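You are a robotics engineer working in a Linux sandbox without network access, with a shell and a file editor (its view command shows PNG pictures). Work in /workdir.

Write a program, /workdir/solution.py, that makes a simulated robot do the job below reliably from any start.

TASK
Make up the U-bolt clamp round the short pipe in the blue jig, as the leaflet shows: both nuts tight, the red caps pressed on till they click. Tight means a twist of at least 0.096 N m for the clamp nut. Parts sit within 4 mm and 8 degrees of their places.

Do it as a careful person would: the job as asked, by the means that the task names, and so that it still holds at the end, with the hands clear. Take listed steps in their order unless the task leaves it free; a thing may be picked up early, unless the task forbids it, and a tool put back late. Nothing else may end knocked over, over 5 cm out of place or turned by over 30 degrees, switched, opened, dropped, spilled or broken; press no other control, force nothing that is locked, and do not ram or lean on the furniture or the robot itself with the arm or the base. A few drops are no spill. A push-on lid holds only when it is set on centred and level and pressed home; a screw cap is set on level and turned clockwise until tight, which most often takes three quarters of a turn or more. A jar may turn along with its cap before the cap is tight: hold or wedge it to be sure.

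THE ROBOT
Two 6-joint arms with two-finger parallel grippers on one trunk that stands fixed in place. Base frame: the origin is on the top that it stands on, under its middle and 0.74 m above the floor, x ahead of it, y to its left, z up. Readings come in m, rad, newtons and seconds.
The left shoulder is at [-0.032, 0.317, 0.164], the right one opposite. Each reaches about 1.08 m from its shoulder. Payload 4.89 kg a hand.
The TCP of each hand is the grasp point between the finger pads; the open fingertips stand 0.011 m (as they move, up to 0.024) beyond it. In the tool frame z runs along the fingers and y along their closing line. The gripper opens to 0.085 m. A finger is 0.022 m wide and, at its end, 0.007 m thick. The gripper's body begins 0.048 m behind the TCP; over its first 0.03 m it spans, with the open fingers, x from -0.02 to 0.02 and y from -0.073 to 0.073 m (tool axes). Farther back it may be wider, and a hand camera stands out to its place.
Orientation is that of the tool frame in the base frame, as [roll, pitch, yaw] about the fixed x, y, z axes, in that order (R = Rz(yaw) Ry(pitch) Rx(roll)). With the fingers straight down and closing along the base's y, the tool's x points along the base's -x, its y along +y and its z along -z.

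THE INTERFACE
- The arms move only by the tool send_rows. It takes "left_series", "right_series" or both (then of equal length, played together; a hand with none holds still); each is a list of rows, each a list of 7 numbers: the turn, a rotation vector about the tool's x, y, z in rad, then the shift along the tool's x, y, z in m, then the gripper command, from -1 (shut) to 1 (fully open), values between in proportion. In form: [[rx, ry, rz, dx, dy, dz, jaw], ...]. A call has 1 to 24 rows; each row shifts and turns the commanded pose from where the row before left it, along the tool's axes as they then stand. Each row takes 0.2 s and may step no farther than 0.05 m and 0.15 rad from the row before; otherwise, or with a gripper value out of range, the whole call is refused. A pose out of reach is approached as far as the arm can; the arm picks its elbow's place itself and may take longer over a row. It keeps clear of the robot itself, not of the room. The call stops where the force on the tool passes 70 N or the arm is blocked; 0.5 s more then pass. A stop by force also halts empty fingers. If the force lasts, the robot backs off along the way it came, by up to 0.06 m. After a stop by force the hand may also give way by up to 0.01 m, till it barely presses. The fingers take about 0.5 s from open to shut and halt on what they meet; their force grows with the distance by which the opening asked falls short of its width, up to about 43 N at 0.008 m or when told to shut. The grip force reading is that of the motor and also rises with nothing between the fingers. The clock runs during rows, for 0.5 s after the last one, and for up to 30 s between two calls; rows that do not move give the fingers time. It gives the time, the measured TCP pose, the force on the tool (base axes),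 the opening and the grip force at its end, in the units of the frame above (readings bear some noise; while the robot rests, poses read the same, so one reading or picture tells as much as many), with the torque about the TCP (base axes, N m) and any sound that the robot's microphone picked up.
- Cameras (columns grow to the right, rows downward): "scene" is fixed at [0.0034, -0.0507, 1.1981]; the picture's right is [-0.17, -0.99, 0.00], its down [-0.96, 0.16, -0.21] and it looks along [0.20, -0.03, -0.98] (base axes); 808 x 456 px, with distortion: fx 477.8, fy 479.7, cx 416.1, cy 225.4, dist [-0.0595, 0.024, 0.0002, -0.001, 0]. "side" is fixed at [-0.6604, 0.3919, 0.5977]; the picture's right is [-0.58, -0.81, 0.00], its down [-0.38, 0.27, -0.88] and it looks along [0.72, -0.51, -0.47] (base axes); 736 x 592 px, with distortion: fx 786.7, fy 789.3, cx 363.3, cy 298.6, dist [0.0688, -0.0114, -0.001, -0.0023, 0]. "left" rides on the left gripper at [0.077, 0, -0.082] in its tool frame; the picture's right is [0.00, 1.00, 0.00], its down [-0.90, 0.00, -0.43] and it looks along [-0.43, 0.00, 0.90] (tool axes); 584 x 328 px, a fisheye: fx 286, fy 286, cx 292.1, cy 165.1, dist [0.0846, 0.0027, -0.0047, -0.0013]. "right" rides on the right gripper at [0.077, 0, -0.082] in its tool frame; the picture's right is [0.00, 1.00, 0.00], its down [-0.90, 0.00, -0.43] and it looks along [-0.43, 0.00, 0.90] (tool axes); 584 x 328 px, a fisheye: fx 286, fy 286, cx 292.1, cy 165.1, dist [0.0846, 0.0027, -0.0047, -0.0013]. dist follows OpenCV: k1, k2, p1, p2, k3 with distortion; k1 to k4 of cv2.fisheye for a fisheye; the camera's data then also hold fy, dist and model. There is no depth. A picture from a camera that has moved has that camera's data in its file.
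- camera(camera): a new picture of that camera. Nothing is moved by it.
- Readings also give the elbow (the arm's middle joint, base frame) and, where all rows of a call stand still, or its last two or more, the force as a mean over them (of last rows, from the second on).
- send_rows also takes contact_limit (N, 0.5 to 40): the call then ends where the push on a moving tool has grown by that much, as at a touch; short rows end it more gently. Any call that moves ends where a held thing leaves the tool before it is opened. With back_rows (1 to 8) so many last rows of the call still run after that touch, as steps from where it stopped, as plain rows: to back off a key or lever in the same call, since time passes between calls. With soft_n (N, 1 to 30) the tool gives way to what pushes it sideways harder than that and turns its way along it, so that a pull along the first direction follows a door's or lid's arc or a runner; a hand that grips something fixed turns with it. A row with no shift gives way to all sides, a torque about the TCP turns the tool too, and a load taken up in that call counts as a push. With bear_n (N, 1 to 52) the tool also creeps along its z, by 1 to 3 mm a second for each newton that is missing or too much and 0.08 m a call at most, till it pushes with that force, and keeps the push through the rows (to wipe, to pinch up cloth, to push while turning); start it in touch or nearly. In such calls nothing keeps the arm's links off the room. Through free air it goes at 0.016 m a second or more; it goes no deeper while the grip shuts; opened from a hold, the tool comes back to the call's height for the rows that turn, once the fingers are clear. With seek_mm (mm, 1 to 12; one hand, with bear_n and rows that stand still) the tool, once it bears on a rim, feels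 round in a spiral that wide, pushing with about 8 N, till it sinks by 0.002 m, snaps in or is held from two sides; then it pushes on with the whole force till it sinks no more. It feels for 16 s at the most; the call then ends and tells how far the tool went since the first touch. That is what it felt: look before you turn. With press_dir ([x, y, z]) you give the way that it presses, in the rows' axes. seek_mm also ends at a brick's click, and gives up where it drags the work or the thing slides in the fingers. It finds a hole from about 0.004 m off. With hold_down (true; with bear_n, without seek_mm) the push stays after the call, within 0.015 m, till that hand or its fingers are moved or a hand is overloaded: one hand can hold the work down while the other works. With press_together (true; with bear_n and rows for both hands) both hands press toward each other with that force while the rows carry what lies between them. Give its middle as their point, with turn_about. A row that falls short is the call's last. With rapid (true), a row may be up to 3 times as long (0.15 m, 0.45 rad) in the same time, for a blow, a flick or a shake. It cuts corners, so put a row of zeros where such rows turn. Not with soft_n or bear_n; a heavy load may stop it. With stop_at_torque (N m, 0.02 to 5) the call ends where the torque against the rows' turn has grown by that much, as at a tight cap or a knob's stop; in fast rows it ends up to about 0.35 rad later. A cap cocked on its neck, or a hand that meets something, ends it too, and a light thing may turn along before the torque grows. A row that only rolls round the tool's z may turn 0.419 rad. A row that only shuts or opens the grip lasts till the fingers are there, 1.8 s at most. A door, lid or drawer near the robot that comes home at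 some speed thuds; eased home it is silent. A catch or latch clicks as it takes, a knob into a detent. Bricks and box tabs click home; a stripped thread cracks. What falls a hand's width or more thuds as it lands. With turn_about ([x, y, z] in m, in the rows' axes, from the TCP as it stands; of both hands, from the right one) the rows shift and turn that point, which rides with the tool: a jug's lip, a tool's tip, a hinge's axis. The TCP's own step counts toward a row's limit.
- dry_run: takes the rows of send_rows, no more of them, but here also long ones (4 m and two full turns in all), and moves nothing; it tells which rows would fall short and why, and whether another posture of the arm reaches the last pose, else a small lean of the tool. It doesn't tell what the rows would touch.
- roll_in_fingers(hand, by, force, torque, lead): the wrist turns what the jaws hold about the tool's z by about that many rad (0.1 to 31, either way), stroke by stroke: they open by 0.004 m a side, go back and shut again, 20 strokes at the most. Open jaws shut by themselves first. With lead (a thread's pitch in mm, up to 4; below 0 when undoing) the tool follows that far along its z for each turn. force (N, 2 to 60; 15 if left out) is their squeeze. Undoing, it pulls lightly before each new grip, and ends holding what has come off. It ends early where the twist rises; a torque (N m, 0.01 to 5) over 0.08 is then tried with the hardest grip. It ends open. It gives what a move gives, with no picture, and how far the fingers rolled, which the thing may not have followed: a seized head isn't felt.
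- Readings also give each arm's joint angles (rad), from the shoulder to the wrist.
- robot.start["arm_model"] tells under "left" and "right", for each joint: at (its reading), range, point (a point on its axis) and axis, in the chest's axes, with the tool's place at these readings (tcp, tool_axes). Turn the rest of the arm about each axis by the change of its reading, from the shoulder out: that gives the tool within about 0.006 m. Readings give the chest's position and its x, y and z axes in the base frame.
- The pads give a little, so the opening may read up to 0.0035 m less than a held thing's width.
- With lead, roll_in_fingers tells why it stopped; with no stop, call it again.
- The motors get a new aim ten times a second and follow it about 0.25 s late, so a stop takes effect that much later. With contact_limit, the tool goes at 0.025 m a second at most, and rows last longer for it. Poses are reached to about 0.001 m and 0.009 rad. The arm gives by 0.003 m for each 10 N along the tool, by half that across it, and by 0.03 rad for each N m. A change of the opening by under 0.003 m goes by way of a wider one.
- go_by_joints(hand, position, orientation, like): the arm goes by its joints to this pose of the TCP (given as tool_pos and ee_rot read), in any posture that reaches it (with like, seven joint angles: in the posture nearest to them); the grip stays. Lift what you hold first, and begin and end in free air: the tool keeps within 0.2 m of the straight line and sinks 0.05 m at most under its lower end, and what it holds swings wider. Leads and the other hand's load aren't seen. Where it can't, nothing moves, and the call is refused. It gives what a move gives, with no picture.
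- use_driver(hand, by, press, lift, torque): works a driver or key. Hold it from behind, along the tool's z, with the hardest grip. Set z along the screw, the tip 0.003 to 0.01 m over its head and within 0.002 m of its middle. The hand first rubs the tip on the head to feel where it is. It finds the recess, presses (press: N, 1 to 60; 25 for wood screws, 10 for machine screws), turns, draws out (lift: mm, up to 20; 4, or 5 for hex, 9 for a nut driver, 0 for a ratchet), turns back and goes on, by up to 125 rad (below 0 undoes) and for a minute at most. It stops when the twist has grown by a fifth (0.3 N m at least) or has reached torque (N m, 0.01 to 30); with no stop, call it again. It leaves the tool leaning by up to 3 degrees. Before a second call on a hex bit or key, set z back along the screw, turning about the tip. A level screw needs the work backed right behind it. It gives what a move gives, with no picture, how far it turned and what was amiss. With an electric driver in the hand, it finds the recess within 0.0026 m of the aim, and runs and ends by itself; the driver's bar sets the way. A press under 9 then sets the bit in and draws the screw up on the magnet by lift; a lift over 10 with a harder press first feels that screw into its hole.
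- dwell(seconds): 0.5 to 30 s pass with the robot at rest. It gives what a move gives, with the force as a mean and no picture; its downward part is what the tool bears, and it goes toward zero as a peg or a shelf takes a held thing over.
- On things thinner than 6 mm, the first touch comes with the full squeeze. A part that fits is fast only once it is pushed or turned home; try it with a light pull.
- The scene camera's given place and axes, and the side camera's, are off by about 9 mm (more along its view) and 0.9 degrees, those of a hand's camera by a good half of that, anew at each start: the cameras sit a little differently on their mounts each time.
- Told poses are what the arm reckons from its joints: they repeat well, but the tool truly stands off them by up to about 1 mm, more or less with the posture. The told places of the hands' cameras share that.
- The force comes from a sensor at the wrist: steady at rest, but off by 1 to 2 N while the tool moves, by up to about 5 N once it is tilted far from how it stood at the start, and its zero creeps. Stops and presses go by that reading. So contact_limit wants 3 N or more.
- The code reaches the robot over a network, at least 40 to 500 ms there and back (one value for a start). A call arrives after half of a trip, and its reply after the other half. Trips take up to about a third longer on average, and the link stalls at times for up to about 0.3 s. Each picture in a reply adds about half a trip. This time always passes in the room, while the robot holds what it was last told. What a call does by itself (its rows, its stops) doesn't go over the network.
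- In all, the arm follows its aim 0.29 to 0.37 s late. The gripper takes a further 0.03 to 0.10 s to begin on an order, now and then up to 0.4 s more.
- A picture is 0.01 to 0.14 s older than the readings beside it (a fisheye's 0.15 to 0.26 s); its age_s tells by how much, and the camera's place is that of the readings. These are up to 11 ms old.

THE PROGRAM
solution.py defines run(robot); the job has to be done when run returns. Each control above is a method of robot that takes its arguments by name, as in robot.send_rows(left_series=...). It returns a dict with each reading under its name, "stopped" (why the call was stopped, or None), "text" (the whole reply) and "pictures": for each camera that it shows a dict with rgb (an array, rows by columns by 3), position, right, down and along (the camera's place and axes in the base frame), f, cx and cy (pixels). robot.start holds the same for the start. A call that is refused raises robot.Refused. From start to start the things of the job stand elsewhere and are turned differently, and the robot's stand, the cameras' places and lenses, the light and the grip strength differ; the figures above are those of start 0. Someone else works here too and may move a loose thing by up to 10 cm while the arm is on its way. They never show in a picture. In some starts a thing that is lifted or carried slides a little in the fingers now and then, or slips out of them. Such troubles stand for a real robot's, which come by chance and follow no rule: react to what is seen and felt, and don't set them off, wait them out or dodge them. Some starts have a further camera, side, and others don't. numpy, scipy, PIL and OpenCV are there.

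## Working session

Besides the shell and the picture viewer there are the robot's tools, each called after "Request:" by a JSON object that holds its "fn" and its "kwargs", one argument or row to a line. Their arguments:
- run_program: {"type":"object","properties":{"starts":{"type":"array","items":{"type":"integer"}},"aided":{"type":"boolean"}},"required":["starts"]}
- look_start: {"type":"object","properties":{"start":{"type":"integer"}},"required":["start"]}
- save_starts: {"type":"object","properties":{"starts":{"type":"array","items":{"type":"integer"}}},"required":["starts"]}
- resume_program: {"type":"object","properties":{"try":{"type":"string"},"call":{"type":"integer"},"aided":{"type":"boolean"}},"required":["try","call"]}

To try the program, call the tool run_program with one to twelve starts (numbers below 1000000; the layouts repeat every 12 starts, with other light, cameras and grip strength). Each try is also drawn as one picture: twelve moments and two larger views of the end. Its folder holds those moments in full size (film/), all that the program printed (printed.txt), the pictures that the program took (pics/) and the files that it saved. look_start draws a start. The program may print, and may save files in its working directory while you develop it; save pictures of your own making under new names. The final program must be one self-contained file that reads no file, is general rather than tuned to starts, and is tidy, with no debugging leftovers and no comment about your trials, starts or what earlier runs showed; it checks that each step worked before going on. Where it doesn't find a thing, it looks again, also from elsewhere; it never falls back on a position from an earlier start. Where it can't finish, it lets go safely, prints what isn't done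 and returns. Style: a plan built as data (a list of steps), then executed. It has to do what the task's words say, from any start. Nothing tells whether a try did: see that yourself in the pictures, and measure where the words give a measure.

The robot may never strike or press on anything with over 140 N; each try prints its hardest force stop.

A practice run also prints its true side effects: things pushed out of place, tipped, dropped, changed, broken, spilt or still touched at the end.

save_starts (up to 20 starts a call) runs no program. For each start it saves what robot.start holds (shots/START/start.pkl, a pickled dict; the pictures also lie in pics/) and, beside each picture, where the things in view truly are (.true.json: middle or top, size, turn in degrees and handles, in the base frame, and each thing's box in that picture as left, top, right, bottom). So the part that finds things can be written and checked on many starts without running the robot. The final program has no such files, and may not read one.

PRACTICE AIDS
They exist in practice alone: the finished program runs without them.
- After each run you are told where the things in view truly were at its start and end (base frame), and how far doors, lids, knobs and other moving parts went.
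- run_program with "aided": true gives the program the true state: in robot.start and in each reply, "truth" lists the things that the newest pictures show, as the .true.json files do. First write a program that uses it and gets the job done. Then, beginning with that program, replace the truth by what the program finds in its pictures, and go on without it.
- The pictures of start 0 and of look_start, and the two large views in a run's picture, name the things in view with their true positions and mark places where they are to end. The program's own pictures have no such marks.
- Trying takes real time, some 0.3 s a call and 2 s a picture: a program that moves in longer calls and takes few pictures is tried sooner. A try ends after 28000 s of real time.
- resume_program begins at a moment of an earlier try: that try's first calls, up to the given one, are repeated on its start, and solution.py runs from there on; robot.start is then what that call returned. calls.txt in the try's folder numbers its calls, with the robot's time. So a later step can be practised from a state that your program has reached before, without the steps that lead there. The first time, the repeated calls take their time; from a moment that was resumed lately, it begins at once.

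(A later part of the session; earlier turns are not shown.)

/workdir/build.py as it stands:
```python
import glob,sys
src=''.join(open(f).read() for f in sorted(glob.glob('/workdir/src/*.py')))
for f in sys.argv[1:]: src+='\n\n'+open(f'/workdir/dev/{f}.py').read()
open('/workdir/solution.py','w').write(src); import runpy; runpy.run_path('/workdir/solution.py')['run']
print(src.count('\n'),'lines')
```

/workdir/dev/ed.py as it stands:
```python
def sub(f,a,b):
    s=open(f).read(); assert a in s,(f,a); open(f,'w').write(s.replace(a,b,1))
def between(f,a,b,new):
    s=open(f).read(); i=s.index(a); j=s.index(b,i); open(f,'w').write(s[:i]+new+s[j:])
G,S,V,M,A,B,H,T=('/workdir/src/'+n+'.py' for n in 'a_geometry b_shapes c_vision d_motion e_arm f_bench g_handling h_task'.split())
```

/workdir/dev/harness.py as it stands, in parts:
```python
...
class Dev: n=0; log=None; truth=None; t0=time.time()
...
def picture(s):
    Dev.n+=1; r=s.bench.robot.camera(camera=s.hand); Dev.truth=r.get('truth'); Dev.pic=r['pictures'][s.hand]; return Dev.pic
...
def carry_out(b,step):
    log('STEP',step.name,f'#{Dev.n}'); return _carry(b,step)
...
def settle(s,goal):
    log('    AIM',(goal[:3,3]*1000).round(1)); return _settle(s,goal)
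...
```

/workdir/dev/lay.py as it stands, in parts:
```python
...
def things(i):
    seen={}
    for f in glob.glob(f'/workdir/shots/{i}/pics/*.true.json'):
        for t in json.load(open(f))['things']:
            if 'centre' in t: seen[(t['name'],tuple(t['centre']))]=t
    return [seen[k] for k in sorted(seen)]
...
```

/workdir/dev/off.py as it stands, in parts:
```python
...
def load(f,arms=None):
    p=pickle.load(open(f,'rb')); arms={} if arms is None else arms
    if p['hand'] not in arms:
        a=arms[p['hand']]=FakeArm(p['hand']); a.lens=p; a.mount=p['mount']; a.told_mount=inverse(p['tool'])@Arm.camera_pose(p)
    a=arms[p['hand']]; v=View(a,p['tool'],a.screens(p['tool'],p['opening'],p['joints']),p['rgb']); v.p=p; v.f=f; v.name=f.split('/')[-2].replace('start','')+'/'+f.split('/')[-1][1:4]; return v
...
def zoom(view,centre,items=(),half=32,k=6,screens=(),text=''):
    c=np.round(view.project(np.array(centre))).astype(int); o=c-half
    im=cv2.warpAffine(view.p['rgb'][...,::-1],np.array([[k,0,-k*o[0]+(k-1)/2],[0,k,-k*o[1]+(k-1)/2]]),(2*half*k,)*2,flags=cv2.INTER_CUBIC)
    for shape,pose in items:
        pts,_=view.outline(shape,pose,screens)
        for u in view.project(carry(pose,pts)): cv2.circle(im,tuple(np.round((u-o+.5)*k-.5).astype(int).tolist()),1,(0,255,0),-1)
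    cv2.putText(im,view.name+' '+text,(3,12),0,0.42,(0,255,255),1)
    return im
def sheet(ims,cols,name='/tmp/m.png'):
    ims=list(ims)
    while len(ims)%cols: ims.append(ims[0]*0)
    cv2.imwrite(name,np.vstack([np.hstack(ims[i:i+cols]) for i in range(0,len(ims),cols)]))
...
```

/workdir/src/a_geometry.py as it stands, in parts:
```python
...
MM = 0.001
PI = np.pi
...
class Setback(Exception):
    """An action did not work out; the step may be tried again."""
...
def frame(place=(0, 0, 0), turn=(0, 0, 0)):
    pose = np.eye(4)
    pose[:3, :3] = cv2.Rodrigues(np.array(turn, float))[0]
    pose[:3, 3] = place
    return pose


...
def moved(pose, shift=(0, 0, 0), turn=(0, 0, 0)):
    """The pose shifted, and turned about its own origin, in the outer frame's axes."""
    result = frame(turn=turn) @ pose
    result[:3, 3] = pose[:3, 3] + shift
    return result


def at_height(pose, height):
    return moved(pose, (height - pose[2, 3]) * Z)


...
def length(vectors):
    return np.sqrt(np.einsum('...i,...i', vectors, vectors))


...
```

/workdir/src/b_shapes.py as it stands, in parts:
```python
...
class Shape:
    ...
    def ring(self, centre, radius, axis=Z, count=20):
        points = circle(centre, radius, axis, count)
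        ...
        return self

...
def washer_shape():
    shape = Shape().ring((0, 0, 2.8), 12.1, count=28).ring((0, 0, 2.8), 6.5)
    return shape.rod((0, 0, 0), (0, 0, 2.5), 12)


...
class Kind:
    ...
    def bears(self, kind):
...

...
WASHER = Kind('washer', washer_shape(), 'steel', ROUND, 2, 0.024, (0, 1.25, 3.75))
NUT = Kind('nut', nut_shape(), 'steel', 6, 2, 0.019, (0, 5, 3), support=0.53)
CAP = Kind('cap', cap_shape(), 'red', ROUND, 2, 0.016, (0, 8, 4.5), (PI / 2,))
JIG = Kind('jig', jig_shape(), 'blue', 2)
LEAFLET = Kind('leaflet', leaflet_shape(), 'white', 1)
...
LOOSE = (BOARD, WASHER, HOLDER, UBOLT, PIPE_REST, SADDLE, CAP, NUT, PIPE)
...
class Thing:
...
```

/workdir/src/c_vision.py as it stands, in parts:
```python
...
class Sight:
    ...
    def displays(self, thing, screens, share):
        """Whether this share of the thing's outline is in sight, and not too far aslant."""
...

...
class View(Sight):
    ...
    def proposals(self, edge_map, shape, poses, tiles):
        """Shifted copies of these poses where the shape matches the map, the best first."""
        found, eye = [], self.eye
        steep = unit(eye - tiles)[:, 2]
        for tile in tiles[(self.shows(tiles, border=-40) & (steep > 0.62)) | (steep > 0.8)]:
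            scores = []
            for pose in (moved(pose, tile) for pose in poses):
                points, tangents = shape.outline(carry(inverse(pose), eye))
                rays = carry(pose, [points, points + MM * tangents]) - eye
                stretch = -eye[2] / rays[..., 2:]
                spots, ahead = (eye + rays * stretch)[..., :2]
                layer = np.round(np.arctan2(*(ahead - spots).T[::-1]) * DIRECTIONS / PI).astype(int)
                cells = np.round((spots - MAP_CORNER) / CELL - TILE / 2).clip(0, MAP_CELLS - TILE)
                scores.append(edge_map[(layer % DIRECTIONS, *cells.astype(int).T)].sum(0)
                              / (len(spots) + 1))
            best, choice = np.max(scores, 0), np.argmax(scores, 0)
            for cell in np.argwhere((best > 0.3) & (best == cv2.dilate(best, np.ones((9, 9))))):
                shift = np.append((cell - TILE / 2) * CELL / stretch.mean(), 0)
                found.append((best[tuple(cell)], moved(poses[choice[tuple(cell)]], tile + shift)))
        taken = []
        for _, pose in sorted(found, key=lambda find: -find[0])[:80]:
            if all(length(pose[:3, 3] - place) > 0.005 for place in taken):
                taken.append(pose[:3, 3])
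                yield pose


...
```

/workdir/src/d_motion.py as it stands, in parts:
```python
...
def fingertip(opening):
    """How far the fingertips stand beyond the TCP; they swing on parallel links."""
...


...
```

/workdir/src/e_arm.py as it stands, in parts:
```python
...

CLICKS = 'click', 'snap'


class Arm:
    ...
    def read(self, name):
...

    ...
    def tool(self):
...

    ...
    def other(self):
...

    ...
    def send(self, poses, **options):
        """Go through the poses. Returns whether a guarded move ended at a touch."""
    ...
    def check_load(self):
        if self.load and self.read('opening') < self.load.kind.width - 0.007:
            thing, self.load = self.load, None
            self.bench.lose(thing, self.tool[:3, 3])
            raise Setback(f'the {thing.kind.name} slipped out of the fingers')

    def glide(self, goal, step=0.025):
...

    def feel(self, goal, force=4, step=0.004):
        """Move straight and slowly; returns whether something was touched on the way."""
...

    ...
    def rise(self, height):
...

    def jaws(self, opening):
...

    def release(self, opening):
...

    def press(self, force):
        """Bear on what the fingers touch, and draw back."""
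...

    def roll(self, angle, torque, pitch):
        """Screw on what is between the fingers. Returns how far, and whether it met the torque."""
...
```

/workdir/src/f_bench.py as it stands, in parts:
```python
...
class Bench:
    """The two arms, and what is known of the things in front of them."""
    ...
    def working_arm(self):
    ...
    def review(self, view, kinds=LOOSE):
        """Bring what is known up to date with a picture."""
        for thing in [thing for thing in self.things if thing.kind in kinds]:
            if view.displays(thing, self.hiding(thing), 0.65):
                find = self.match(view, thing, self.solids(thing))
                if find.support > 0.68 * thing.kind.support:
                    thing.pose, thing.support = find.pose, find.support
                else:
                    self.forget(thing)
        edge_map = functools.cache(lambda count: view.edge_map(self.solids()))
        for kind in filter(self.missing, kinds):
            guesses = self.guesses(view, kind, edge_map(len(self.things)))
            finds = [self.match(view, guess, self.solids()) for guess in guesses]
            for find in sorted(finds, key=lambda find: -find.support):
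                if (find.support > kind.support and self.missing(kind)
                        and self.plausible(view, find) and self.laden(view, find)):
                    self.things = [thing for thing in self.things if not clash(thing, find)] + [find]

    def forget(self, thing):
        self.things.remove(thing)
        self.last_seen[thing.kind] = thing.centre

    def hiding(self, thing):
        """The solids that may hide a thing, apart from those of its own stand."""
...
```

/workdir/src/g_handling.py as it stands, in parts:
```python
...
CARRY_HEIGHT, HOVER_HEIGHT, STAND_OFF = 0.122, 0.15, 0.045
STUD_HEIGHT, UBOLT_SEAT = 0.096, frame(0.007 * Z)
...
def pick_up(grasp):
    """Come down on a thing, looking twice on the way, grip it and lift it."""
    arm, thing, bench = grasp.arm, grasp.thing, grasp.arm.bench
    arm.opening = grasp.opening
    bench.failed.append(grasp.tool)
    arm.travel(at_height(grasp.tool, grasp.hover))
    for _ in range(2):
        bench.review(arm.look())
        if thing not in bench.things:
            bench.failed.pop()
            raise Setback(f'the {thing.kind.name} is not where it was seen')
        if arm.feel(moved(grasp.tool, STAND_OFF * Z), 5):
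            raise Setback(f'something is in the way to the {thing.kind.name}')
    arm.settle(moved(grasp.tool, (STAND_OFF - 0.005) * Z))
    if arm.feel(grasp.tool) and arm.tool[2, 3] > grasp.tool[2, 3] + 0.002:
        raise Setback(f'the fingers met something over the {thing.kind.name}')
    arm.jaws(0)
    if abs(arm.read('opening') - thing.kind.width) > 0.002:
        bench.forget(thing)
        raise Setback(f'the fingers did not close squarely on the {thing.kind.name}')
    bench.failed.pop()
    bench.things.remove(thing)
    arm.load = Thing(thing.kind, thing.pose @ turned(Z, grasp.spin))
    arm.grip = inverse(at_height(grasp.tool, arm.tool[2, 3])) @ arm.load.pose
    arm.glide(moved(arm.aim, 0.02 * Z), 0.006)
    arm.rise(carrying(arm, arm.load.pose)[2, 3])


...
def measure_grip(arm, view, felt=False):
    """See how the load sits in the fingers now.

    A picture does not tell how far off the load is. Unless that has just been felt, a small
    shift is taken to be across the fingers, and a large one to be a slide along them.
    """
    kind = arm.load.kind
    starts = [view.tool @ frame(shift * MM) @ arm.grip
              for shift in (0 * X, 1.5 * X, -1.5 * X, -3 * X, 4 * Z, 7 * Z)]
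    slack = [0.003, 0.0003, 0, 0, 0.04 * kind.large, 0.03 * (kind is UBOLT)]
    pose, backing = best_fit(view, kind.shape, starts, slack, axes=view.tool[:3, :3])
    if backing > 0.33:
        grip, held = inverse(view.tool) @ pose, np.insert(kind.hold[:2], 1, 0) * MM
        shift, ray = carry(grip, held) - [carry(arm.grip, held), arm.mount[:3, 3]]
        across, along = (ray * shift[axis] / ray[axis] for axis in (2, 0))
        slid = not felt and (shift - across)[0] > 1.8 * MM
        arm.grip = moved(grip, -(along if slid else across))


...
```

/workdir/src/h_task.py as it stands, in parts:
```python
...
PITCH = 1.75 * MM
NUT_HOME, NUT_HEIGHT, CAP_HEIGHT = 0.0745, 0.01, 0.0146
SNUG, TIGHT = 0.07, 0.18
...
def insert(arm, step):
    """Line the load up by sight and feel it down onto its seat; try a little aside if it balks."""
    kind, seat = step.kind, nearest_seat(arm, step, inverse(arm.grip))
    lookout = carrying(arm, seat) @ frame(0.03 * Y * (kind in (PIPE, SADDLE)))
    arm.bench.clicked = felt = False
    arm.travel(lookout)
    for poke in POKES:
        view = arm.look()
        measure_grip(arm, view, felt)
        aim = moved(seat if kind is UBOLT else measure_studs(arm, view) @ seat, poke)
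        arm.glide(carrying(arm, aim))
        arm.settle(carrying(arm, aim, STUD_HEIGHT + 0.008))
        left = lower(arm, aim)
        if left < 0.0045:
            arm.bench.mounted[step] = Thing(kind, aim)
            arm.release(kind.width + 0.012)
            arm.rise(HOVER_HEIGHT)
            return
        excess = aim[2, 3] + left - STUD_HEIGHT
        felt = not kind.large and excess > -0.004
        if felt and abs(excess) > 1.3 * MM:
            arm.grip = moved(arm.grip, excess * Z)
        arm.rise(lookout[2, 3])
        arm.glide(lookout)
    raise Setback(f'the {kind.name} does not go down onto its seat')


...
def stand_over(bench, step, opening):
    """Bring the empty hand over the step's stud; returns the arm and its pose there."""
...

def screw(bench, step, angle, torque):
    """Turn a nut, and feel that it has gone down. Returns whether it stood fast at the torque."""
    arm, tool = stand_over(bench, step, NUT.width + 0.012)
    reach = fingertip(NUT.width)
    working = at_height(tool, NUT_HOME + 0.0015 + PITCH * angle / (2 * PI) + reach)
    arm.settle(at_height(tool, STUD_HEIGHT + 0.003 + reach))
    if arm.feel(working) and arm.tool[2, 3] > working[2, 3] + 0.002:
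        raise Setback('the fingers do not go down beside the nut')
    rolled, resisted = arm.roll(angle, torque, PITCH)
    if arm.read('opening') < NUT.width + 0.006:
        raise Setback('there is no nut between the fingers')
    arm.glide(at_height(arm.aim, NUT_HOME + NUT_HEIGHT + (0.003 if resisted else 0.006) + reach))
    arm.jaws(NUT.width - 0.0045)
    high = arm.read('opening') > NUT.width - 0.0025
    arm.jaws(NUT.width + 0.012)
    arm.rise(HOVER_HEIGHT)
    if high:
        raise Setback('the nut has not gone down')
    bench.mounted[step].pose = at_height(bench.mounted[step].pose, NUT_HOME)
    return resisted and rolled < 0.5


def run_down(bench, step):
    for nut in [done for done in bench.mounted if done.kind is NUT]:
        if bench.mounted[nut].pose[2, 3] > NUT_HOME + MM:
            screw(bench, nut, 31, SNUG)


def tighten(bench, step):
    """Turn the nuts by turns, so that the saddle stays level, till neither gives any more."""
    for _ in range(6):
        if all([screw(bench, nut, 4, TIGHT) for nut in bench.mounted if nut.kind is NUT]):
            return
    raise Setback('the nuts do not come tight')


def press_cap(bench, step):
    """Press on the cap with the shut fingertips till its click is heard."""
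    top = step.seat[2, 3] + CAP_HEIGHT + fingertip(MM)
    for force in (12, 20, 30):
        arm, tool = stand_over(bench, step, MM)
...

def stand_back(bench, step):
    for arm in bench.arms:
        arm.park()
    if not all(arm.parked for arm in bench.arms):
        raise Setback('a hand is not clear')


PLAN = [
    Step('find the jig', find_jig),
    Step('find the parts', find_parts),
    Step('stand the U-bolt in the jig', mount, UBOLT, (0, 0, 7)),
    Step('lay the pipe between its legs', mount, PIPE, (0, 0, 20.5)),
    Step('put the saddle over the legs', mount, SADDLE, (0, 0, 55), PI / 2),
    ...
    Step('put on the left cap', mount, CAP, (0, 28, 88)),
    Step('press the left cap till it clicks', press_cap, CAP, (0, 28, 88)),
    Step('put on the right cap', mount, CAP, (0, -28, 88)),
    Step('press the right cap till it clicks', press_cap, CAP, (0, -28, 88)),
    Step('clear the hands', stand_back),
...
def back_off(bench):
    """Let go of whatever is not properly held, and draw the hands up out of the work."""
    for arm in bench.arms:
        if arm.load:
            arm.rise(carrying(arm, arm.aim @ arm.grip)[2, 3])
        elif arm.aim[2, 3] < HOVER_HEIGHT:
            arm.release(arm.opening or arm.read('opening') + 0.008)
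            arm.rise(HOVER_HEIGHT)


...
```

```bash
cd /workdir && for s in 20 21 28 23; do echo == $s; grep -E "FIT inspect" runs/017_start$s/log.txt | awk '{printf "%s %s; ",$4,$5}'; echo; sed -n '/STEP put on the left cap/,$p' runs/017_start$s/log.txt | grep -E "measure_studs|press|feel<lower" | grep -v -E "glide|follow|STEP" | sed -E 's/cpu[0-9]+//; s/  +/ /g' | cut -c1-140; done; grep -n -B6 -A22 "U-bolt slipped" runs/017_start23/log.txt | grep -v -E "keep|settle" | cut -c1-170
```

```text
== 20
U-bolt 0.76; pipe 0.72; saddle 0.90; washer 0.64; washer 0.76; nut 0.69; nut 0.64; nut 0.56; nut 0.72; cap 0.84; cap 0.84; 
 FIT measure_studs v357 U-bolt 0.64 d [ 0.4 -0.2 0. ] [ 0. 0. -0.9] true-fit [-0.2 0.1 -0.1] tilt 0
#360 feel<lower<lower l 1032.9 [190.5 -52.6 115.8] F [0.1, -1.3, 0.1] op 0.0161 23.0 TOUCH 
#370 feel<press_cap<carry_out l 1046.4 [189.3 -51.6 127.2] F [-0.2, -1.0, -0.5] op 0.0 13.7 TOUCH 
#371 press<press_cap<carry_out l 1048.9 [189.8 -51.5 126.9] F [-1.3, 2.4, 11.7] op 0.0 13.0 
 FIT measure_studs v384 U-bolt 0.67 d [0.2 0.4 0. ] [0. 0. 0.1] true-fit [-0. -0.4 -0.1] tilt 0
#390 feel<lower<lower l 1082.1 [ 190.1 -108.5 115. ] F [-0.1, -1.6, -0.5] op 0.0161 22.8 TOUCH 
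#397 feel<press_cap<carry_out l 1091.9 [ 190.3 -107.8 126.9] F [-0.2, -1.7, -0.2] op 0.0 13.1 TOUCH 
#398 press<press_cap<carry_out l 1094.4 [ 190.5 -110.1 123.4] F [-1.5, -4.1, 11.5] op 0.0 13.4 {'heard': 'snap'}
== 21
U-bolt 0.78; pipe 0.50; saddle 0.80; washer 0.55; washer 0.65; nut 0.58; nut 0.68; nut 0.61; nut 0.56; cap 0.72; cap 0.64; 
 FIT measure_studs v401 U-bolt 0.56 d [-0.5 -1. 0. ] [0. 0. 0.6] true-fit [ 0.5 1.1 -0.1] tilt 2
#406 feel<lower<lower l 1026.6 [188.9 -53. 116.8] F [0.0, 0.4, 1.2] op 0.016 44.1 TOUCH 
#415 feel<press_cap<carry_out l 1036.8 [189.9 -52. 128.1] F [0.5, -0.1, 1.2] op 0.0 31.3 TOUCH 
#416 press<press_cap<carry_out l 1039.1 [190.2 -51.4 126.4] F [0.0, 3.2, 10.5] op 0.0 34.3 {'heard': 'snap'}
 FIT measure_studs v430 U-bolt 0.67 d [ 0.1 -1.4 0. ] [0. 0. 0.] true-fit [-0.2 1.5 -0.1] tilt 2
#433 feel<lower<lower l 1065.6 [ 190.5 -109.8 115.5] F [0.1, -0.2, 0.9] op 0.016 44.1 TOUCH 
#441 feel<press_cap<carry_out l 1074.7 [ 190. -108.3 126.3] F [-0.1, 0.1, 0.9] op 0.0 32.8 TOUCH 
#442 press<press_cap<carry_out l 1076.9 [ 190.2 -109.4 122.5] F [-1.1, -0.7, 10.9] op 0.0 33.5 {'heard': 'snap'}
== 28
U-bolt 0.65; pipe 0.61; saddle 0.82; washer 0.68; washer 0.54; nut 0.55; nut 0.72; nut 0.57; nut 0.69; cap 0.75; cap 0.80; 
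 FIT measure_studs v383 U-bolt 0.66 d [ 0. -0. 0.] [ 0. 0. -1.1] true-fit [-0. 0.2 -0.1] tilt 1
#387 feel<lower<lower l 987.9 [189.8 -52. 116.1] F [1.0, 0.9, 0.8] op 0.016 20.6 TOUCH 
#394 feel<press_cap<carry_out l 996.2 [190.2 -52.5 127.4] F [0.9, 0.9, 0.1] op 0.0 10.8 TOUCH {'heard': 'snap'}
#395 press<press_cap<carry_out l 998.5 [190.4 -52.3 127.1] F [1.1, 2.5, 12.3] op 0.0 11.0 
 FIT measure_studs v411 U-bolt 0.70 d [-0.1 0.8 0. ] [ 0. 0. -0.7] true-fit [ 0.1 -0.6 -0.1] tilt 0
#417 feel<lower<lower l 1032.5 [ 189.2 -108.3 115.4] F [1.8, 0.1, 0.6] op 0.0156 20.4 TOUCH 
#427 feel<press_cap<carry_out l 1044.4 [ 190.3 -108.8 127. ] F [1.2, 0.2, 1.0] op 0.0 11.2 TOUCH 
#428 press<press_cap<carry_out l 1046.7 [ 190.4 -109.8 124.5] F [1.6, -1.9, 12.9] op 0.0 11.1 {'heard': 'snap'}
== 23
U-bolt 0.74; pipe 0.72; saddle 0.90; washer 0.72; washer 0.79; nut 0.65; nut 0.63; cap 0.83; cap 0.80; 
 FIT measure_studs v360 U-bolt 0.75 d [0.5 0.2 0. ] [ 0. 0. -0.9] true-fit [-0.2 -0.3 -0.1] tilt 0
#363 feel<lower<lower l 1089.0 [190.6 -51.3 115.5] F [0.4, -0.5, 0.3] op 0.0157 21.2 TOUCH 
#370 feel<press_cap<carry_out l 1099.8 [189.7 -51.9 126.4] F [0.8, -0.2, 0.2] op 0.0 11.2 TOUCH 
#371 press<press_cap<carry_out l 1102.3 [190. -52. 125.4] F [-0.4, 2.5, 10.3] op 0.0 10.9 {'heard': 'snap'}
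 FIT measure_studs v385 U-bolt 0.72 d [0.9 1.3 0. ] [ 0. 0. -0.2] true-fit [-0.6 -0.5 -0.1] tilt 1
#391 feel<lower<lower l 1141.5 [ 190.2 -107.3 115.7] F [0.6, -0.6, 0.1] op 0.016 20.8 TOUCH 
#399 feel<press_cap<carry_out l 1153.3 [ 189.5 -108.2 126.8] F [0.7, -0.7, 0.4] op 0.0 11.8 TOUCH 
#400 press<press_cap<carry_out l 1155.9 [ 190. -109.7 124.8] F [0.1, -2.1, 10.7] op 0.0 10.4 {'heard': 'snap'}
118-#50 feel<pick_up<pick_up r 154.2 cpu57 [170.3 107.5  88.6] F [0.4, 0.0, 0.7] op 0.0851 0.1  
119-#51 jaws<pick_up<pick_up r 156.2 cpu57 [170.2 106.9  89.1] F [1.4, 1.1, 2.6] op 0.0675 20.4  
120-#52 glide<pick_up<pick_up r 159.3 cpu57 [170.9 108.  110.1] F [1.1, 0.2, -1.4] op 0.0122 20.4 stopped in row 5 (right hand): the held thing left the tool; the command
121:SETBACK the U-bolt slipped out of the fingers
122-#53 jaws<release<back_off r 160.7 cpu57 [170.8 108.1 111. ] F [0.2, 0.3, -0.1] op 0.0198 0.1  
123-#54 glide<rise<back_off r 162.3 cpu57 [170.8 108.  150.3] F [0.6, -0.2, 0.2] op 0.0198 0.1  
124-#55 follow<travel<search r 166.2 cpu59 [199.8  20.3 200.5] F [0.1, -0.7, -1.3] op 0.0045 0.2  
125-#56 look search<fetch<mount
134-#57 follow<travel<search r 174.8 cpu64 [299.5 219.6 199.9] F [0.5, -1.6, -0.6] op 0.0045 0.0  
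135-#58 look search<fetch<mount
139-#59 follow<travel<search r 183.2 cpu69 [199.5 219.5 199.9] F [1.1, -0.5, 0.4] op 0.0045 0.1  
140-#60 look search<fetch<mount
```

```bash
cd /workdir && cat > /tmp/t6.py <<'EOF'
exec(open('/workdir/dev/off.py').read())
ims=[]
for f in sorted(glob.glob('/workdir/runs/017*/v*insert.pkl')):
    v=load(f)
    if v.p['load']=='washer':
        t=min([t for t in v.p['truth'] if t['name']=='clamp washer'],key=lambda t:length(t['centre']-v.tool[:3,3]))
        P=frame(np.array(t['centre'])-Z*.00125)
        ims.append(zoom(v,t['centre'],[(WASHER.shape,P)],half=36,k=4,text=str(t['tilt'])))
sheet(ims[:12],4)
EOF
OMP_NUM_THREADS=1 python /tmp/t6.py
```

```text
(no output)
```

View /tmp/m.png

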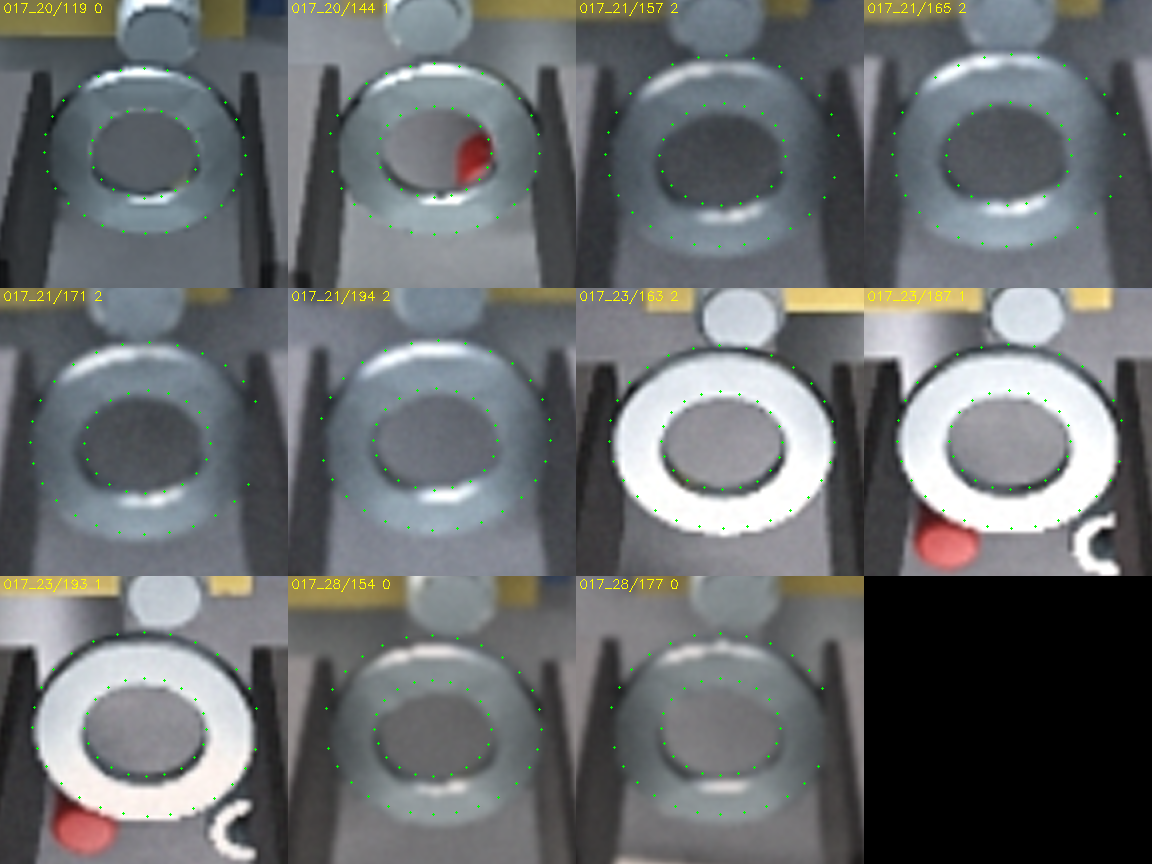

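```bash
cd /workdir && grep -h -E "heard" runs/017_start*/log.txt | sed -E 's/cpu[0-9]+//; s/  +/ /g' | cut -c1-150; for s in 28 20 21; do grep -A32 "GRASP U-bolt" runs/017_start$s/log.txt | grep -E "feel<pick|jaws<pick|glide<pick|rise<pick|travel<insert|keep.*U-bolt" | sed -E 's/cpu[0-9]+//; s/  +/ /g'| cut -c1-150; done; sed -n '104,200p' runs/017_start23/log.txt | grep -E "U-bolt|holder|look|GRASP|jaws|glide<pick" | cut -c1-130; python - <<'EOF'
import pickle,glob
for s,ns in((23,range(40,75)),(28,range(38,56))):
  for f in sorted(glob.glob(f'/workdir/runs/017_start{s}/v*.pkl')):
    if int(f.split('/')[-1][1:4]) in ns:
        p=pickle.load(open(f,'rb')); print(s,f.split('/')[-1],[(t['name'],t['centre'],t['yaw'],t['tilt']) for t in p['truth'] if t['name'] in('u-bolt','black holder')])
EOF
```

```text
#361 jaws<release<insert l 1034.2 [190.4 -52.6 115.8] F [0.1, -1.3, -0.6] op 0.0281 0.0 {'heard': 'snap'}
#398 press<press_cap<carry_out l 1094.4 [ 190.5 -110.1 123.4] F [-1.5, -4.1, 11.5] op 0.0 13.4 {'heard': 'snap'}
#416 press<press_cap<carry_out l 1039.1 [190.2 -51.4 126.4] F [0.0, 3.2, 10.5] op 0.0 34.3 {'heard': 'snap'}
#442 press<press_cap<carry_out l 1076.9 [ 190.2 -109.4 122.5] F [-1.1, -0.7, 10.9] op 0.0 33.5 {'heard': 'snap'}
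#371 press<press_cap<carry_out l 1102.3 [190. -52. 125.4] F [-0.4, 2.5, 10.3] op 0.0 10.9 {'heard': 'snap'}
#400 press<press_cap<carry_out l 1155.9 [ 190. -109.7 124.8] F [0.1, -2.1, 10.7] op 0.0 10.4 {'heard': 'snap'}
#394 feel<press_cap<carry_out l 996.2 [190.2 -52.5 127.4] F [0.9, 0.9, 0.1] op 0.0 10.8 TOUCH {'heard': 'snap'}
#428 press<press_cap<carry_out l 1046.7 [ 190.4 -109.8 124.5] F [1.6, -1.9, 12.9] op 0.0 11.1 {'heard': 'snap'}
 keep v45 U-bolt [223.7 101.5] 0.68 err 0.5
#46 feel<pick_up<pick_up r 143.6 [224. 102.1 133.4] F [0.5, 0.5, 0.2] op 0.0852 0.0 
 keep v47 U-bolt [223.5 101.9] 0.59 err 0.5
#48 feel<pick_up<pick_up r 145.6 [224. 102. 133.4] F [0.0, 0.3, 0.3] op 0.0852 0.1 
#53 feel<pick_up<pick_up r 153.1 [222.7 102.3 88.2] F [-0.2, 0.4, 0.0] op 0.0852 0.1 
#54 jaws<pick_up<pick_up r 154.8 [222.7 102.3 88.6] F [0.3, 0.3, 0.3] op 0.0677 20.8 
#55 glide<pick_up<pick_up r 156.4 [222.7 102. 108.7] F [0.9, 0.8, -0.6] op 0.0677 20.4 
#56 glide<rise<pick_up r 158.1 [222.5 101.6 203.7] F [0.2, 0.5, -1.7] op 0.0677 20.5 
#57 follow<travel<insert r 160.1 [189.1 -80.2 203.1] F [0.9, 0.9, -1.9] op 0.0677 19.9 
 keep v40 U-bolt [157.2 112.4] 0.72 err 0.6
#41 feel<pick_up<pick_up r 131.3 [157. 112.5 132.9] F [0.2, 0.4, 0.1] op 0.0851 0.1 
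 keep v42 U-bolt [156.7 112.3] 0.68 err 0.7
#43 feel<pick_up<pick_up r 133.3 [156.3 112.4 133.3] F [0.6, 0.5, 0.4] op 0.0851 0.0 
#48 feel<pick_up<pick_up r 141.7 [156.8 112.5 88.6] F [0.4, 0.6, 0.3] op 0.0851 0.1 
#49 jaws<pick_up<pick_up r 143.6 [156.9 112.5 89.1] F [0.8, -0.3, 0.1] op 0.0676 22.7 
#50 glide<pick_up<pick_up r 145.5 [156.9 112.2 108.9] F [1.2, 0.0, -1.9] op 0.0676 23.3 
#51 glide<rise<pick_up r 147.4 [156.7 112.1 204.7] F [0.7, -0.5, -2.2] op 0.0676 22.5 
#52 follow<travel<insert r 149.7 [190.8 -79.3 204.9] F [0.1, 0.4, -2.3] op 0.0676 22.0 
 keep v44 U-bolt [200.9 87.7] 0.66 err 0.3
#45 feel<pick_up<pick_up r 140.6 [201.4 88.1 133.3] F [0.5, 0.0, 0.3] op 0.0851 0.1 
 keep v46 U-bolt [200.7 87.8] 0.63 err 0.3
#47 feel<pick_up<pick_up r 141.8 [201.4 88.1 133.4] F [0.6, 0.0, 0.3] op 0.0851 0.1 
#52 feel<pick_up<pick_up r 149.1 [201.1 87.8 88.4] F [0.1, -0.7, 0.2] op 0.0851 0.2 
#53 jaws<pick_up<pick_up r 150.7 [201.1 88. 88.9] F [0.3, -0.7, 2.9] op 0.0676 43.3 
#54 glide<pick_up<pick_up r 152.3 [201.2 87.7 108.3] F [-0.1, -0.9, -2.3] op 0.0676 43.6 
#55 glide<rise<pick_up r 154.0 [200.8 87.5 204.4] F [-0.1, -0.4, -2.4] op 0.0676 43.5 
#56 follow<travel<insert r 155.9 [189. -79.4 204.3] F [-0.1, 0.1, -1.5] op 0.0676 43.3 
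    keep v42 holder [171.9 106.4] 0.92 err 1.0
    keep v42 U-bolt [170.8 107. ] 0.63 err 1.0
#44 look pick_up<pick_up<fetch
    keep v44 holder [171.6 106.5] 0.95 err 0.8
    keep v44 U-bolt [170.3 107.3] 0.63 err 1.0
#51 jaws<pick_up<pick_up r 156.2 cpu57 [170.2 106.9  89.1] F [1.4, 1.1, 2.6] op 0.0675 20.4  
#52 glide<pick_up<pick_up r 159.3 cpu57 [170.9 108.  110.1] F [1.1, 0.2, -1.4] op 0.0122 20.4 stopped in row 5 (right hand): the h
SETBACK the U-bolt slipped out of the fingers
#53 jaws<release<back_off r 160.7 cpu57 [170.8 108.1 111. ] F [0.2, 0.3, -0.1] op 0.0198 0.1  
#56 look search<fetch<mount
    keep v56 holder [168.2 101.6] 0.70 err 18.1
#58 look search<fetch<mount
    keep v58 holder [166.4  97.7] 0.65 err 13.8
#60 look search<fetch<mount
    keep v60 holder [162.2  91.8] 0.83 err 6.6
    scan v60 U-bolt [449.  152.9] 0.45 err 297.6
    scan v60 U-bolt [474.8 150.7] 0.50 err 322.3
#62 look search<fetch<mount
    keep v62 holder [159.1  86.1] 0.96 err 0.2
    scan v62 U-bolt [157.5  84.3] 0.67 err 2.3
    scan v62 U-bolt [135.5  90.7] 0.45 err 24.0
GRASP U-bolt right plain roomy [157.  84.  88.] [-0. -0. -1.]
#64 look pick_up<pick_up<fetch
    keep v64 holder [159.3  86.3] 0.95 err 0.5
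    keep v64 U-bolt [157.7  84.5] 0.51 err 2.0
#66 look pick_up<pick_up<fetch
    keep v66 holder [158.7  86.5] 0.95 err 0.5
    keep v66 U-bolt [157.2  84.7] 0.45 err 2.2
#70 jaws<pick_up<pick_up r 210.2 cpu78 [157.4  84.8  88.4] F [0.2, 0.5, 0.4] op 0.0685 20.9  
#71 glide<pick_up<pick_up r 212.2 cpu78 [157.2  84.6 107.9] F [0.8, -0.5, -2.0] op 0.0685 20.4  
#74 look insert<mount<carry_out
    FIT measure_grip v74 U-bolt 0.43 d [-0.7 -0.3  0. ] [-0.   0.   0.1] true-fit [ 2.1 -0.9 -0.5] tilt 3
    GRIP U-bolt est [-0.7 -0.3  0.6] true-est [ 2.1 -0.9 -0.5] tilt 3 yaw -2 toolx [ 1. -0.]
    LOWER U-bolt left 0.1
#79 jaws<release<insert r 230.0 cpu79 [190.4 -81.1  88.7] F [0.1, 0.3, 0.1] op 0.08 0.1  
#82 look inspect<mount<carry_out
    FIT inspect v82 U-bolt 0.74 d [ 1.2 -1.8  0.6] [0.  0.  0.1] true-fit [-1.   2.3 -0.6] tilt 2
GRASP pipe right relay roomy [ 42. 296.  33.] [ 0.03  0.19 -0.98]
#84 look pick_up<pick_up<fetch
#86 look pick_up<pick_up<fetch
23 v040_search.pkl [('u-bolt', [0.171, 0.108, 0.051], -120.0, 1), ('black holder', [0.171, 0.107, 0.026], -120.0, 0)]
23 v042_pick_up.pkl [('u-bolt', [0.171, 0.108, 0.051], -120.0, 1), ('black holder', [0.171, 0.107, 0.026], -120.0, 0)]
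23 v044_pick_up.pkl [('u-bolt', [0.171, 0.108, 0.051], -120.0, 1), ('black holder', [0.171, 0.107, 0.026], -120.0, 0)]
23 v056_search.pkl [('u-bolt', [0.159, 0.086, 0.051], -120.0, 4), ('black holder', [0.159, 0.086, 0.026], -120.0, 0)]
23 v058_search.pkl [('u-bolt', [0.159, 0.086, 0.051], -120.0, 4), ('black holder', [0.159, 0.086, 0.026], -120.0, 0)]
23 v060_search.pkl [('u-bolt', [0.159, 0.086, 0.051], -120.0, 4), ('black holder', [0.159, 0.086, 0.026], -120.0, 0)]
23 v062_search.pkl [('u-bolt', [0.159, 0.086, 0.051], -120.0, 4), ('black holder', [0.159, 0.086, 0.026], -120.0, 0)]
23 v064_pick_up.pkl [('u-bolt', [0.159, 0.086, 0.051], -120.0, 4), ('black holder', [0.159, 0.086, 0.026], -120.0, 0)]
23 v066_pick_up.pkl [('u-bolt', [0.159, 0.086, 0.051], -120.0, 4), ('black holder', [0.159, 0.086, 0.026], -120.0, 0)]
23 v074_insert.pkl [('u-bolt', [0.191, -0.079, 0.166], -92.0, 3), ('black holder', [0.159, 0.086, 0.026], -120.0, 0)]
28 v038_search.pkl [('u-bolt', [0.224, 0.102, 0.051], -96.0, 1), ('black holder', [0.225, 0.102, 0.026], -96.0, 0)]
28 v040_search.pkl [('u-bolt', [0.224, 0.102, 0.051], -96.0, 1), ('black holder', [0.225, 0.102, 0.026], -96.0, 0)]
28 v043_search.pkl [('u-bolt', [0.224, 0.102, 0.051], -96.0, 1), ('black holder', [0.225, 0.102, 0.026], -96.0, 0)]
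28 v045_pick_up.pkl [('u-bolt', [0.224, 0.102, 0.051], -96.0, 1), ('black holder', [0.225, 0.102, 0.026], -96.0, 0)]
28 v047_pick_up.pkl [('u-bolt', [0.224, 0.102, 0.051], -96.0, 1), ('black holder', [0.225, 0.102, 0.026], -96.0, 0)]
```

```bash
cd /workdir && cat > /tmp/e2.py <<'EOF'
exec(open('/workdir/dev/ed.py').read())
sub(S,"ring((0, 0, 2.8), 12.1, count=28).ring((0, 0, 2.8), 6.5)","ring((0, 0, 3.1), 12.1, count=28).ring((0, 0, 3.1), 6.5)")
sub(V,"CELL / stretch.mean(), 0)","CELL / np.append(stretch, 1).mean(), 0)")
sub(H,"    arm.jaws(0)\n","    arm.jaws(thing.kind.width - SQUEEZE)\n")
sub(A,"self.load.kind.width - 0.007","self.load.kind.width - 0.6 * SQUEEZE")
sub(A,"CLICKS = 'click', 'snap'\n","CLICKS = 'click', 'snap'\nSQUEEZE = 0.011\n")
sub(H,"""    starts = [view.tool @ frame(shift * MM) @ arm.grip
              for shift in (0 * X, 1.5 * X, -1.5 * X, -3 * X, 4 * Z, 7 * Z)]
""","""    shifts = [0 * X, 1.5 * X, -1.5 * X, -3 * X] + [z * Z for z in range(4, 25 if kind.large else 9, 3)]
    starts = [view.tool @ frame(shift * MM) @ arm.grip for shift in shifts]
""")
sub(T,"""        felt = not kind.large and excess > -0.004
        if felt and abs(excess) > 1.3 * MM:
""","""        felt = excess > 1.5 * MM
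        if felt:
""")
sub(B,"""        self.things.remove(thing)
        self.last_seen""","""        \"\"\"Drop a thing that is not where it was; its stand may have been moved with it.\"\"\"
        self.things = [other for other in self.things
                       if other is not thing and not other.kind.bears(thing.kind)]
        self.last_seen""")
sub(B,"            if view.displays(thing, self.hiding(thing), 0.65):","            if thing in self.things and view.displays(thing, self.hiding(thing), 0.65):")
between(T,"def screw","def stand_back",'''def screw(bench, step, angle, torque):
    """Turn a nut by the angle, or till it resists. Returns whether it stood fast."""
    arm, tool = stand_over(bench, step, NUT.width + 0.012)
    reach = fingertip(NUT.width)
    working = at_height(tool, NUT_HOME + 0.0015 + PITCH * angle / (2 * PI) + reach)
    arm.settle(at_height(tool, STUD_HEIGHT + 0.003 + reach))
    if arm.feel(working) and arm.tool[2, 3] > working[2, 3] + 0.002:
        raise Setback('the fingers do not go down beside the nut')
    rolled, resisted = arm.roll(angle, torque, PITCH)
    if arm.read('opening') < NUT.width + 0.006:
        raise Setback('there is no nut between the fingers')
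    if resisted:
        arm.glide(at_height(arm.aim, NUT_HOME + NUT_HEIGHT + 0.004 + reach))
        arm.jaws(NUT.width - 0.0045)
        if arm.read('opening') > NUT.width - 0.0025:
            raise Setback('the nut binds before it is down')
        arm.jaws(NUT.width + 0.012)
        bench.mounted[step].pose = at_height(bench.mounted[step].pose, NUT_HOME)
    arm.rise(HOVER_HEIGHT)
    return resisted and rolled < 0.5


def run_down(bench, step):
    for angle, nut in itertools.product((16, 15), bench.mounted):
        if nut.kind is NUT:
            screw(bench, nut, angle, SNUG)


def tighten(bench, step):
    """Turn the nuts by turns, so that the saddle stays level, till neither gives any more."""
    for _ in range(6):
        if all([screw(bench, nut, 4, TIGHT) for nut in bench.mounted if nut.kind is NUT]):
            return
    raise Setback('the nuts do not come tight')


def press_cap(bench, step):
    """Press till the cap's click is heard. A finger over each leg keeps the clamp upright."""
    top = CAP_TOP + fingertip(ASTRIDE)
    for force in (8, 16, 30):
        arm, tool = stand_over(bench, step, ASTRIDE)
        arm.settle(at_height(tool, top + 0.008))
        arm.feel(at_height(tool, top - 0.005), 3, 0.0015)
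        arm.press(force * sum(done.kind is CAP for done in bench.mounted))
        if bench.clicked:
            return
    raise Setback('the cap does not click')


''')
sub(T,"NUT_HOME, NUT_HEIGHT, CAP_HEIGHT = 0.0745, 0.01, 0.0146","NUT_HOME, NUT_HEIGHT, CAP_TOP, ASTRIDE = 0.0745, 0.01, 0.1026, 0.049")
sub(T,"for force in (8, 16, 30)","for force in (7, 12, 18)")
sub(T,"press_cap, CAP, (0, 28, 88))","press_cap, CAP, (0, 0, 88))")
sub(T,"press_cap, CAP, (0, -28, 88))","press_cap, CAP, (0, 0, 88))")
sub(T,"arm.release(arm.opening or arm.read('opening') + 0.008)","arm.release(max(arm.opening, arm.read('opening') + 0.008 * (arm.read('grasp_force') > 3)))")
EOF
python /tmp/e2.py
cat > dev/resume.py <<'EOF'
# development only: rebuild the bench from a saved view, and go on from a step
def rebuilt(robot,d,call):
    f=[f for f in sorted(glob.glob(f'/workdir/runs/{d}/v*.pkl')) if int(f.split('/')[-1][1:4])<=call][-1]; p=pickle.load(open(f,'rb')); cal=pickle.load(open(f'/workdir/runs/{d}/cal.pkl','rb'))
    b=Bench(robot); K={k.name:k for k in LOOSE+(JIG,LEAFLET)}
    for a in b.arms: a.mount,a.jig=cal[a.hand]; a.opening=a.read('opening')
    b.things=[Thing(K[n],P) for n,P in p['things']]
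    for s,(n,P) in zip([s for s in PLAN if s.action is mount],p['mounted']): b.mounted[s]=Thing(K[n],P)
    return b
def go_on(b,name,last=None):
    names=[s.name for s in PLAN]
    for s in PLAN[names.index(name):names.index(last)+1 if last else None]:
        if not carry_out(b,s): print('FAILED',s.name); return False
    return True
exec(open('/workdir/dev/case.py').read())
EOF
cat > dev/case.py <<'EOF'
def run(robot):
    b=rebuilt(robot,'017_start20',399)
    b.clicked=True
    go_on(b,'press the right cap till it clicks')
EOF
python build.py harness resume; tail -5 runs/017_start20/calls.txt | cut -c1-100; tail -6 runs/017_start20/log.txt | cut -c1-100
```

```text
1707 lines
397 1091.9 s send_rows
398 1094.4 s send_rows
399 1095.9 s send_rows
400 1101.7 s send_rows
401 1105.6 s send_rows
#397 feel<press_cap<carry_out l 1091.9 cpu64 [ 190.3 -107.8  126.9] F [-0.2, -1.7, -0.2] op 0.0 13.1
#398 press<press_cap<carry_out l 1094.4 cpu64 [ 190.5 -110.1  123.4] F [-1.5, -4.1, 11.5] op 0.0 13.
#399 glide<press<press_cap l 1095.9 cpu64 [ 190.3 -107.9  147.3] F [-0.1, -1.3, -1.6] op 0.0 18.5  
STEP clear the hands #399
#400 follow<park<stand_back l 1101.7 cpu64 [-18.5  65.4 691.7] F [-0.7, -1.2, -1.2] op 0.0 18.7  
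#401 follow<park<stand_back l 1105.6 cpu64 [-123.7  155.4  694. ] F [0.1, -1.4, -1.1] op 0.0 18.4  
```

Request:
{"fn": "resume_program", "kwargs": {
  "try": "017_start20",
  "call": 399,
  "aided": true
}}

```text
start 20: the program ran to its end; ended at 1112 s after 9 calls; force stops 0; side effects: none; picture: runs/018_start20/film.png
truly, at the start (base frame, m): u-bolt middle [0.157, 0.113, 0.051], turned -63.0 degrees; short pipe middle [0.245, 0.042, 0.021], turned -111.0 degrees; saddle middle [0.06, 0.255, 0.008], turned 143.0 degrees; clamp washer middle [0.25, -0.281, 0.027], turned -76.0 degrees; clamp washer middle [0.264, -0.336, 0.027], turned -76.0 degrees; clamp nut middle [0.088, -0.069, 0.005], turned -13.0 degrees; red thread cap middle [0.154, -0.219, 0.008], turned 162.0 degrees; clamp nut middle [0.052, -0.273, 0.005], turned 147.0 degrees; red thread cap middle [0.282, -0.094, 0.008], turned 164.0 degrees; leaflet middle [0.446, -0.094, 0.133], turned -81.0 degrees; rack post middle [0.261, -0.664, 0.128], turned -90.0 degrees; washer board middle [0.257, -0.309, 0.015], turned -76.0 degrees
truly, at the end (base frame, m): u-bolt middle [0.19, -0.08, 0.051], turned -90.0 degrees; short pipe middle [0.187, -0.08, 0.042], turned -90.0 degrees; saddle middle [0.19, -0.082, 0.063], turned 90.0 degrees; clamp washer middle [0.191, -0.054, 0.075], turned 55.0 degrees; clamp washer middle [0.19, -0.11, 0.07], turned -42.0 degrees; clamp nut middle [0.191, -0.11, 0.078], turned -91.0 degrees; red thread cap middle [0.191, -0.111, 0.092], turned 177.0 degrees; clamp nut middle [0.191, -0.054, 0.082], turned -149.0 degrees; red thread cap middle [0.191, -0.056, 0.098], turned 119.0 degrees
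```

```bash
cd /workdir; cut -c1-150 runs/018_start20/log.txt; ls runs/018_start20/film
```

```text
STEP press the right cap till it clicks #2
#3 follow<travel<stand_over l 1097.9 cpu1 [189.8 -79.7 150.1] F [-0.3, -2.1, -1.2] op 0.0488 0.0  
    AIM [189.9 -79.9 131.6]
#4 glide<settle<settle l 1099.2 cpu1 [190.  -80.1 131.9] F [0.1, -1.7, -0.9] op 0.0488 0.1  
#5 feel<press_cap<carry_out l 1101.3 cpu1 [190.1 -80.  126.8] F [0.0, -1.6, -0.3] op 0.0488 0.1 TOUCH 
#6 press<press_cap<carry_out l 1103.8 cpu1 [190.2 -79.9 125. ] F [-1.8, 1.2, 14.0] op 0.0508 3.7  
#7 glide<press<press_cap l 1105.2 cpu1 [190.  -79.9 149.9] F [0.1, -1.6, -1.4] op 0.0488 0.1  
STEP clear the hands #7
#8 follow<park<stand_back l 1111.1 cpu1 [-126.   153.4  694. ] F [-0.6, -1.7, -0.6] op 0.0488 0.1  
#9 follow<park<stand_back l 1112.1 cpu1 [-125.8  153.1  694.1] F [-0.5, -1.6, -0.6] op 0.0488 0.0  
00_0s.png
01_39s.png
02_89s.png
03_138s.png
04_178s.png
05_224s.png
06_282s.png
07_353s.png
08_490s.png
09_711s.png
10_920s.png
11_1112s.png
```

View /workdir/runs/018_start20/film.png

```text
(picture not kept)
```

```bash
cd /workdir && cat > dev/case.py <<'EOF'
def run(robot):
    b=rebuilt(robot,'017_start20',399); step=PLAN[-2]
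    def show(tag):
        b.working_arm.picture(); print(tag,[(t['centre'],t['tilt']) for t in Dev.truth if 'thread cap' in t['name']])
    for op,y,force in ((.049,0,20),(.049,0,28),(.049,0,36),(.001,28,6),(.001,28,12),(.001,28,16),(.049,0,28),(.001,-28,6),(.001,-28,12),(.049,0,20),(.049,0,28)):
        top=CAP_TOP+fingertip(op)
        arm, tool = stand_over(b, replace(step,place=(0,y,88)), op)
        arm.glide(at_height(tool, top + 0.008))
        arm.feel(at_height(tool, top - 0.008), 3, 0.0006)
        z=arm.tool[2,3]
        arm.send([arm.aim] * 8, bear_n=force); r=(z,arm.tool[2,3],arm.read('contact_force'),arm.read('opening'))
        arm.glide(moved(arm.aim, 0.03 * Z)); arm.aim = arm.tool
        show(f'{op} {y} {force} {r[0]:.4f} {r[1]:.4f} {r[2:]}')
EOF
python build.py harness resume
```

```text
1707 lines
```

Request:
{"fn": "resume_program", "kwargs": {
  "try": "017_start20",
  "call": 399,
  "aided": true
}}

```text
start 20: the program crashed; ended at 1127 s after 19 calls; force stops 0; side effects: none; picture: runs/019_start20/film.png
truly, at the start (base frame, m): u-bolt middle [0.157, 0.113, 0.051], turned -63.0 degrees; short pipe middle [0.245, 0.042, 0.021], turned -111.0 degrees; saddle middle [0.06, 0.255, 0.008], turned 143.0 degrees; clamp washer middle [0.25, -0.281, 0.027], turned -76.0 degrees; clamp washer middle [0.264, -0.336, 0.027], turned -76.0 degrees; clamp nut middle [0.088, -0.069, 0.005], turned -13.0 degrees; red thread cap middle [0.154, -0.219, 0.008], turned 162.0 degrees; clamp nut middle [0.052, -0.273, 0.005], turned 147.0 degrees; red thread cap middle [0.282, -0.094, 0.008], turned 164.0 degrees; leaflet middle [0.446, -0.094, 0.133], turned -81.0 degrees; rack post middle [0.261, -0.664, 0.128], turned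 -90.0 degrees; washer board middle [0.257, -0.309, 0.015], turned -76.0 degrees
truly, at the end (base frame, m): short pipe middle [0.187, -0.08, 0.042], turned -90.0 degrees; saddle middle [0.19, -0.082, 0.063], turned 90.0 degrees; clamp washer middle [0.191, -0.054, 0.075], turned 55.0 degrees; clamp washer middle [0.19, -0.11, 0.07], turned -42.0 degrees; clamp nut middle [0.191, -0.11, 0.078], turned -91.0 degrees; red thread cap middle [0.191, -0.111, 0.092], turned 177.0 degrees; clamp nut middle [0.191, -0.054, 0.082], turned -149.0 degrees; red thread cap middle [0.191, -0.056, 0.098], turned 119.0 degrees; black holder middle [0.158, 0.113, 0.026], turned -63.0 degrees; leaflet middle [0.446, -0.094, 0.133], turned -81.0 degrees; washer board middle [0.257, -0.309, 0.015], turned -76.0 degrees; pipe rest middle [0.2, 0.24, 0.01], turned -90.0 degrees
0.049 0 20 0.1270 0.1246 ([-0.4, 2.8, 19.3], 0.0515) [([0.191, -0.111, 0.092], 4), ([0.191, -0.056, 0.098], 4)]
0.049 0 28 0.1267 0.1223 ([-4.0, 9.8, 27.2], 0.0557) [([0.191, -0.111, 0.092], 4), ([0.191, -0.056, 0.098], 4)]
Traceback (most recent call last):
  File "<string>", line 12, in run
  File "solution.py", line 918, in glide
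    self.send(straight(self.aim, goal, step) + [goal])
    ~~~~~~~~~^^^^^^^^^^^^^^^^^^^^^^^^^^^^^^^^^^^^^^^^^
  File "solution.py", line 908, in send
    raise Setback(reply['stopped'] or f'the {self.hand} arm fell short')
<run_path>.Setback: the left arm fell short
```

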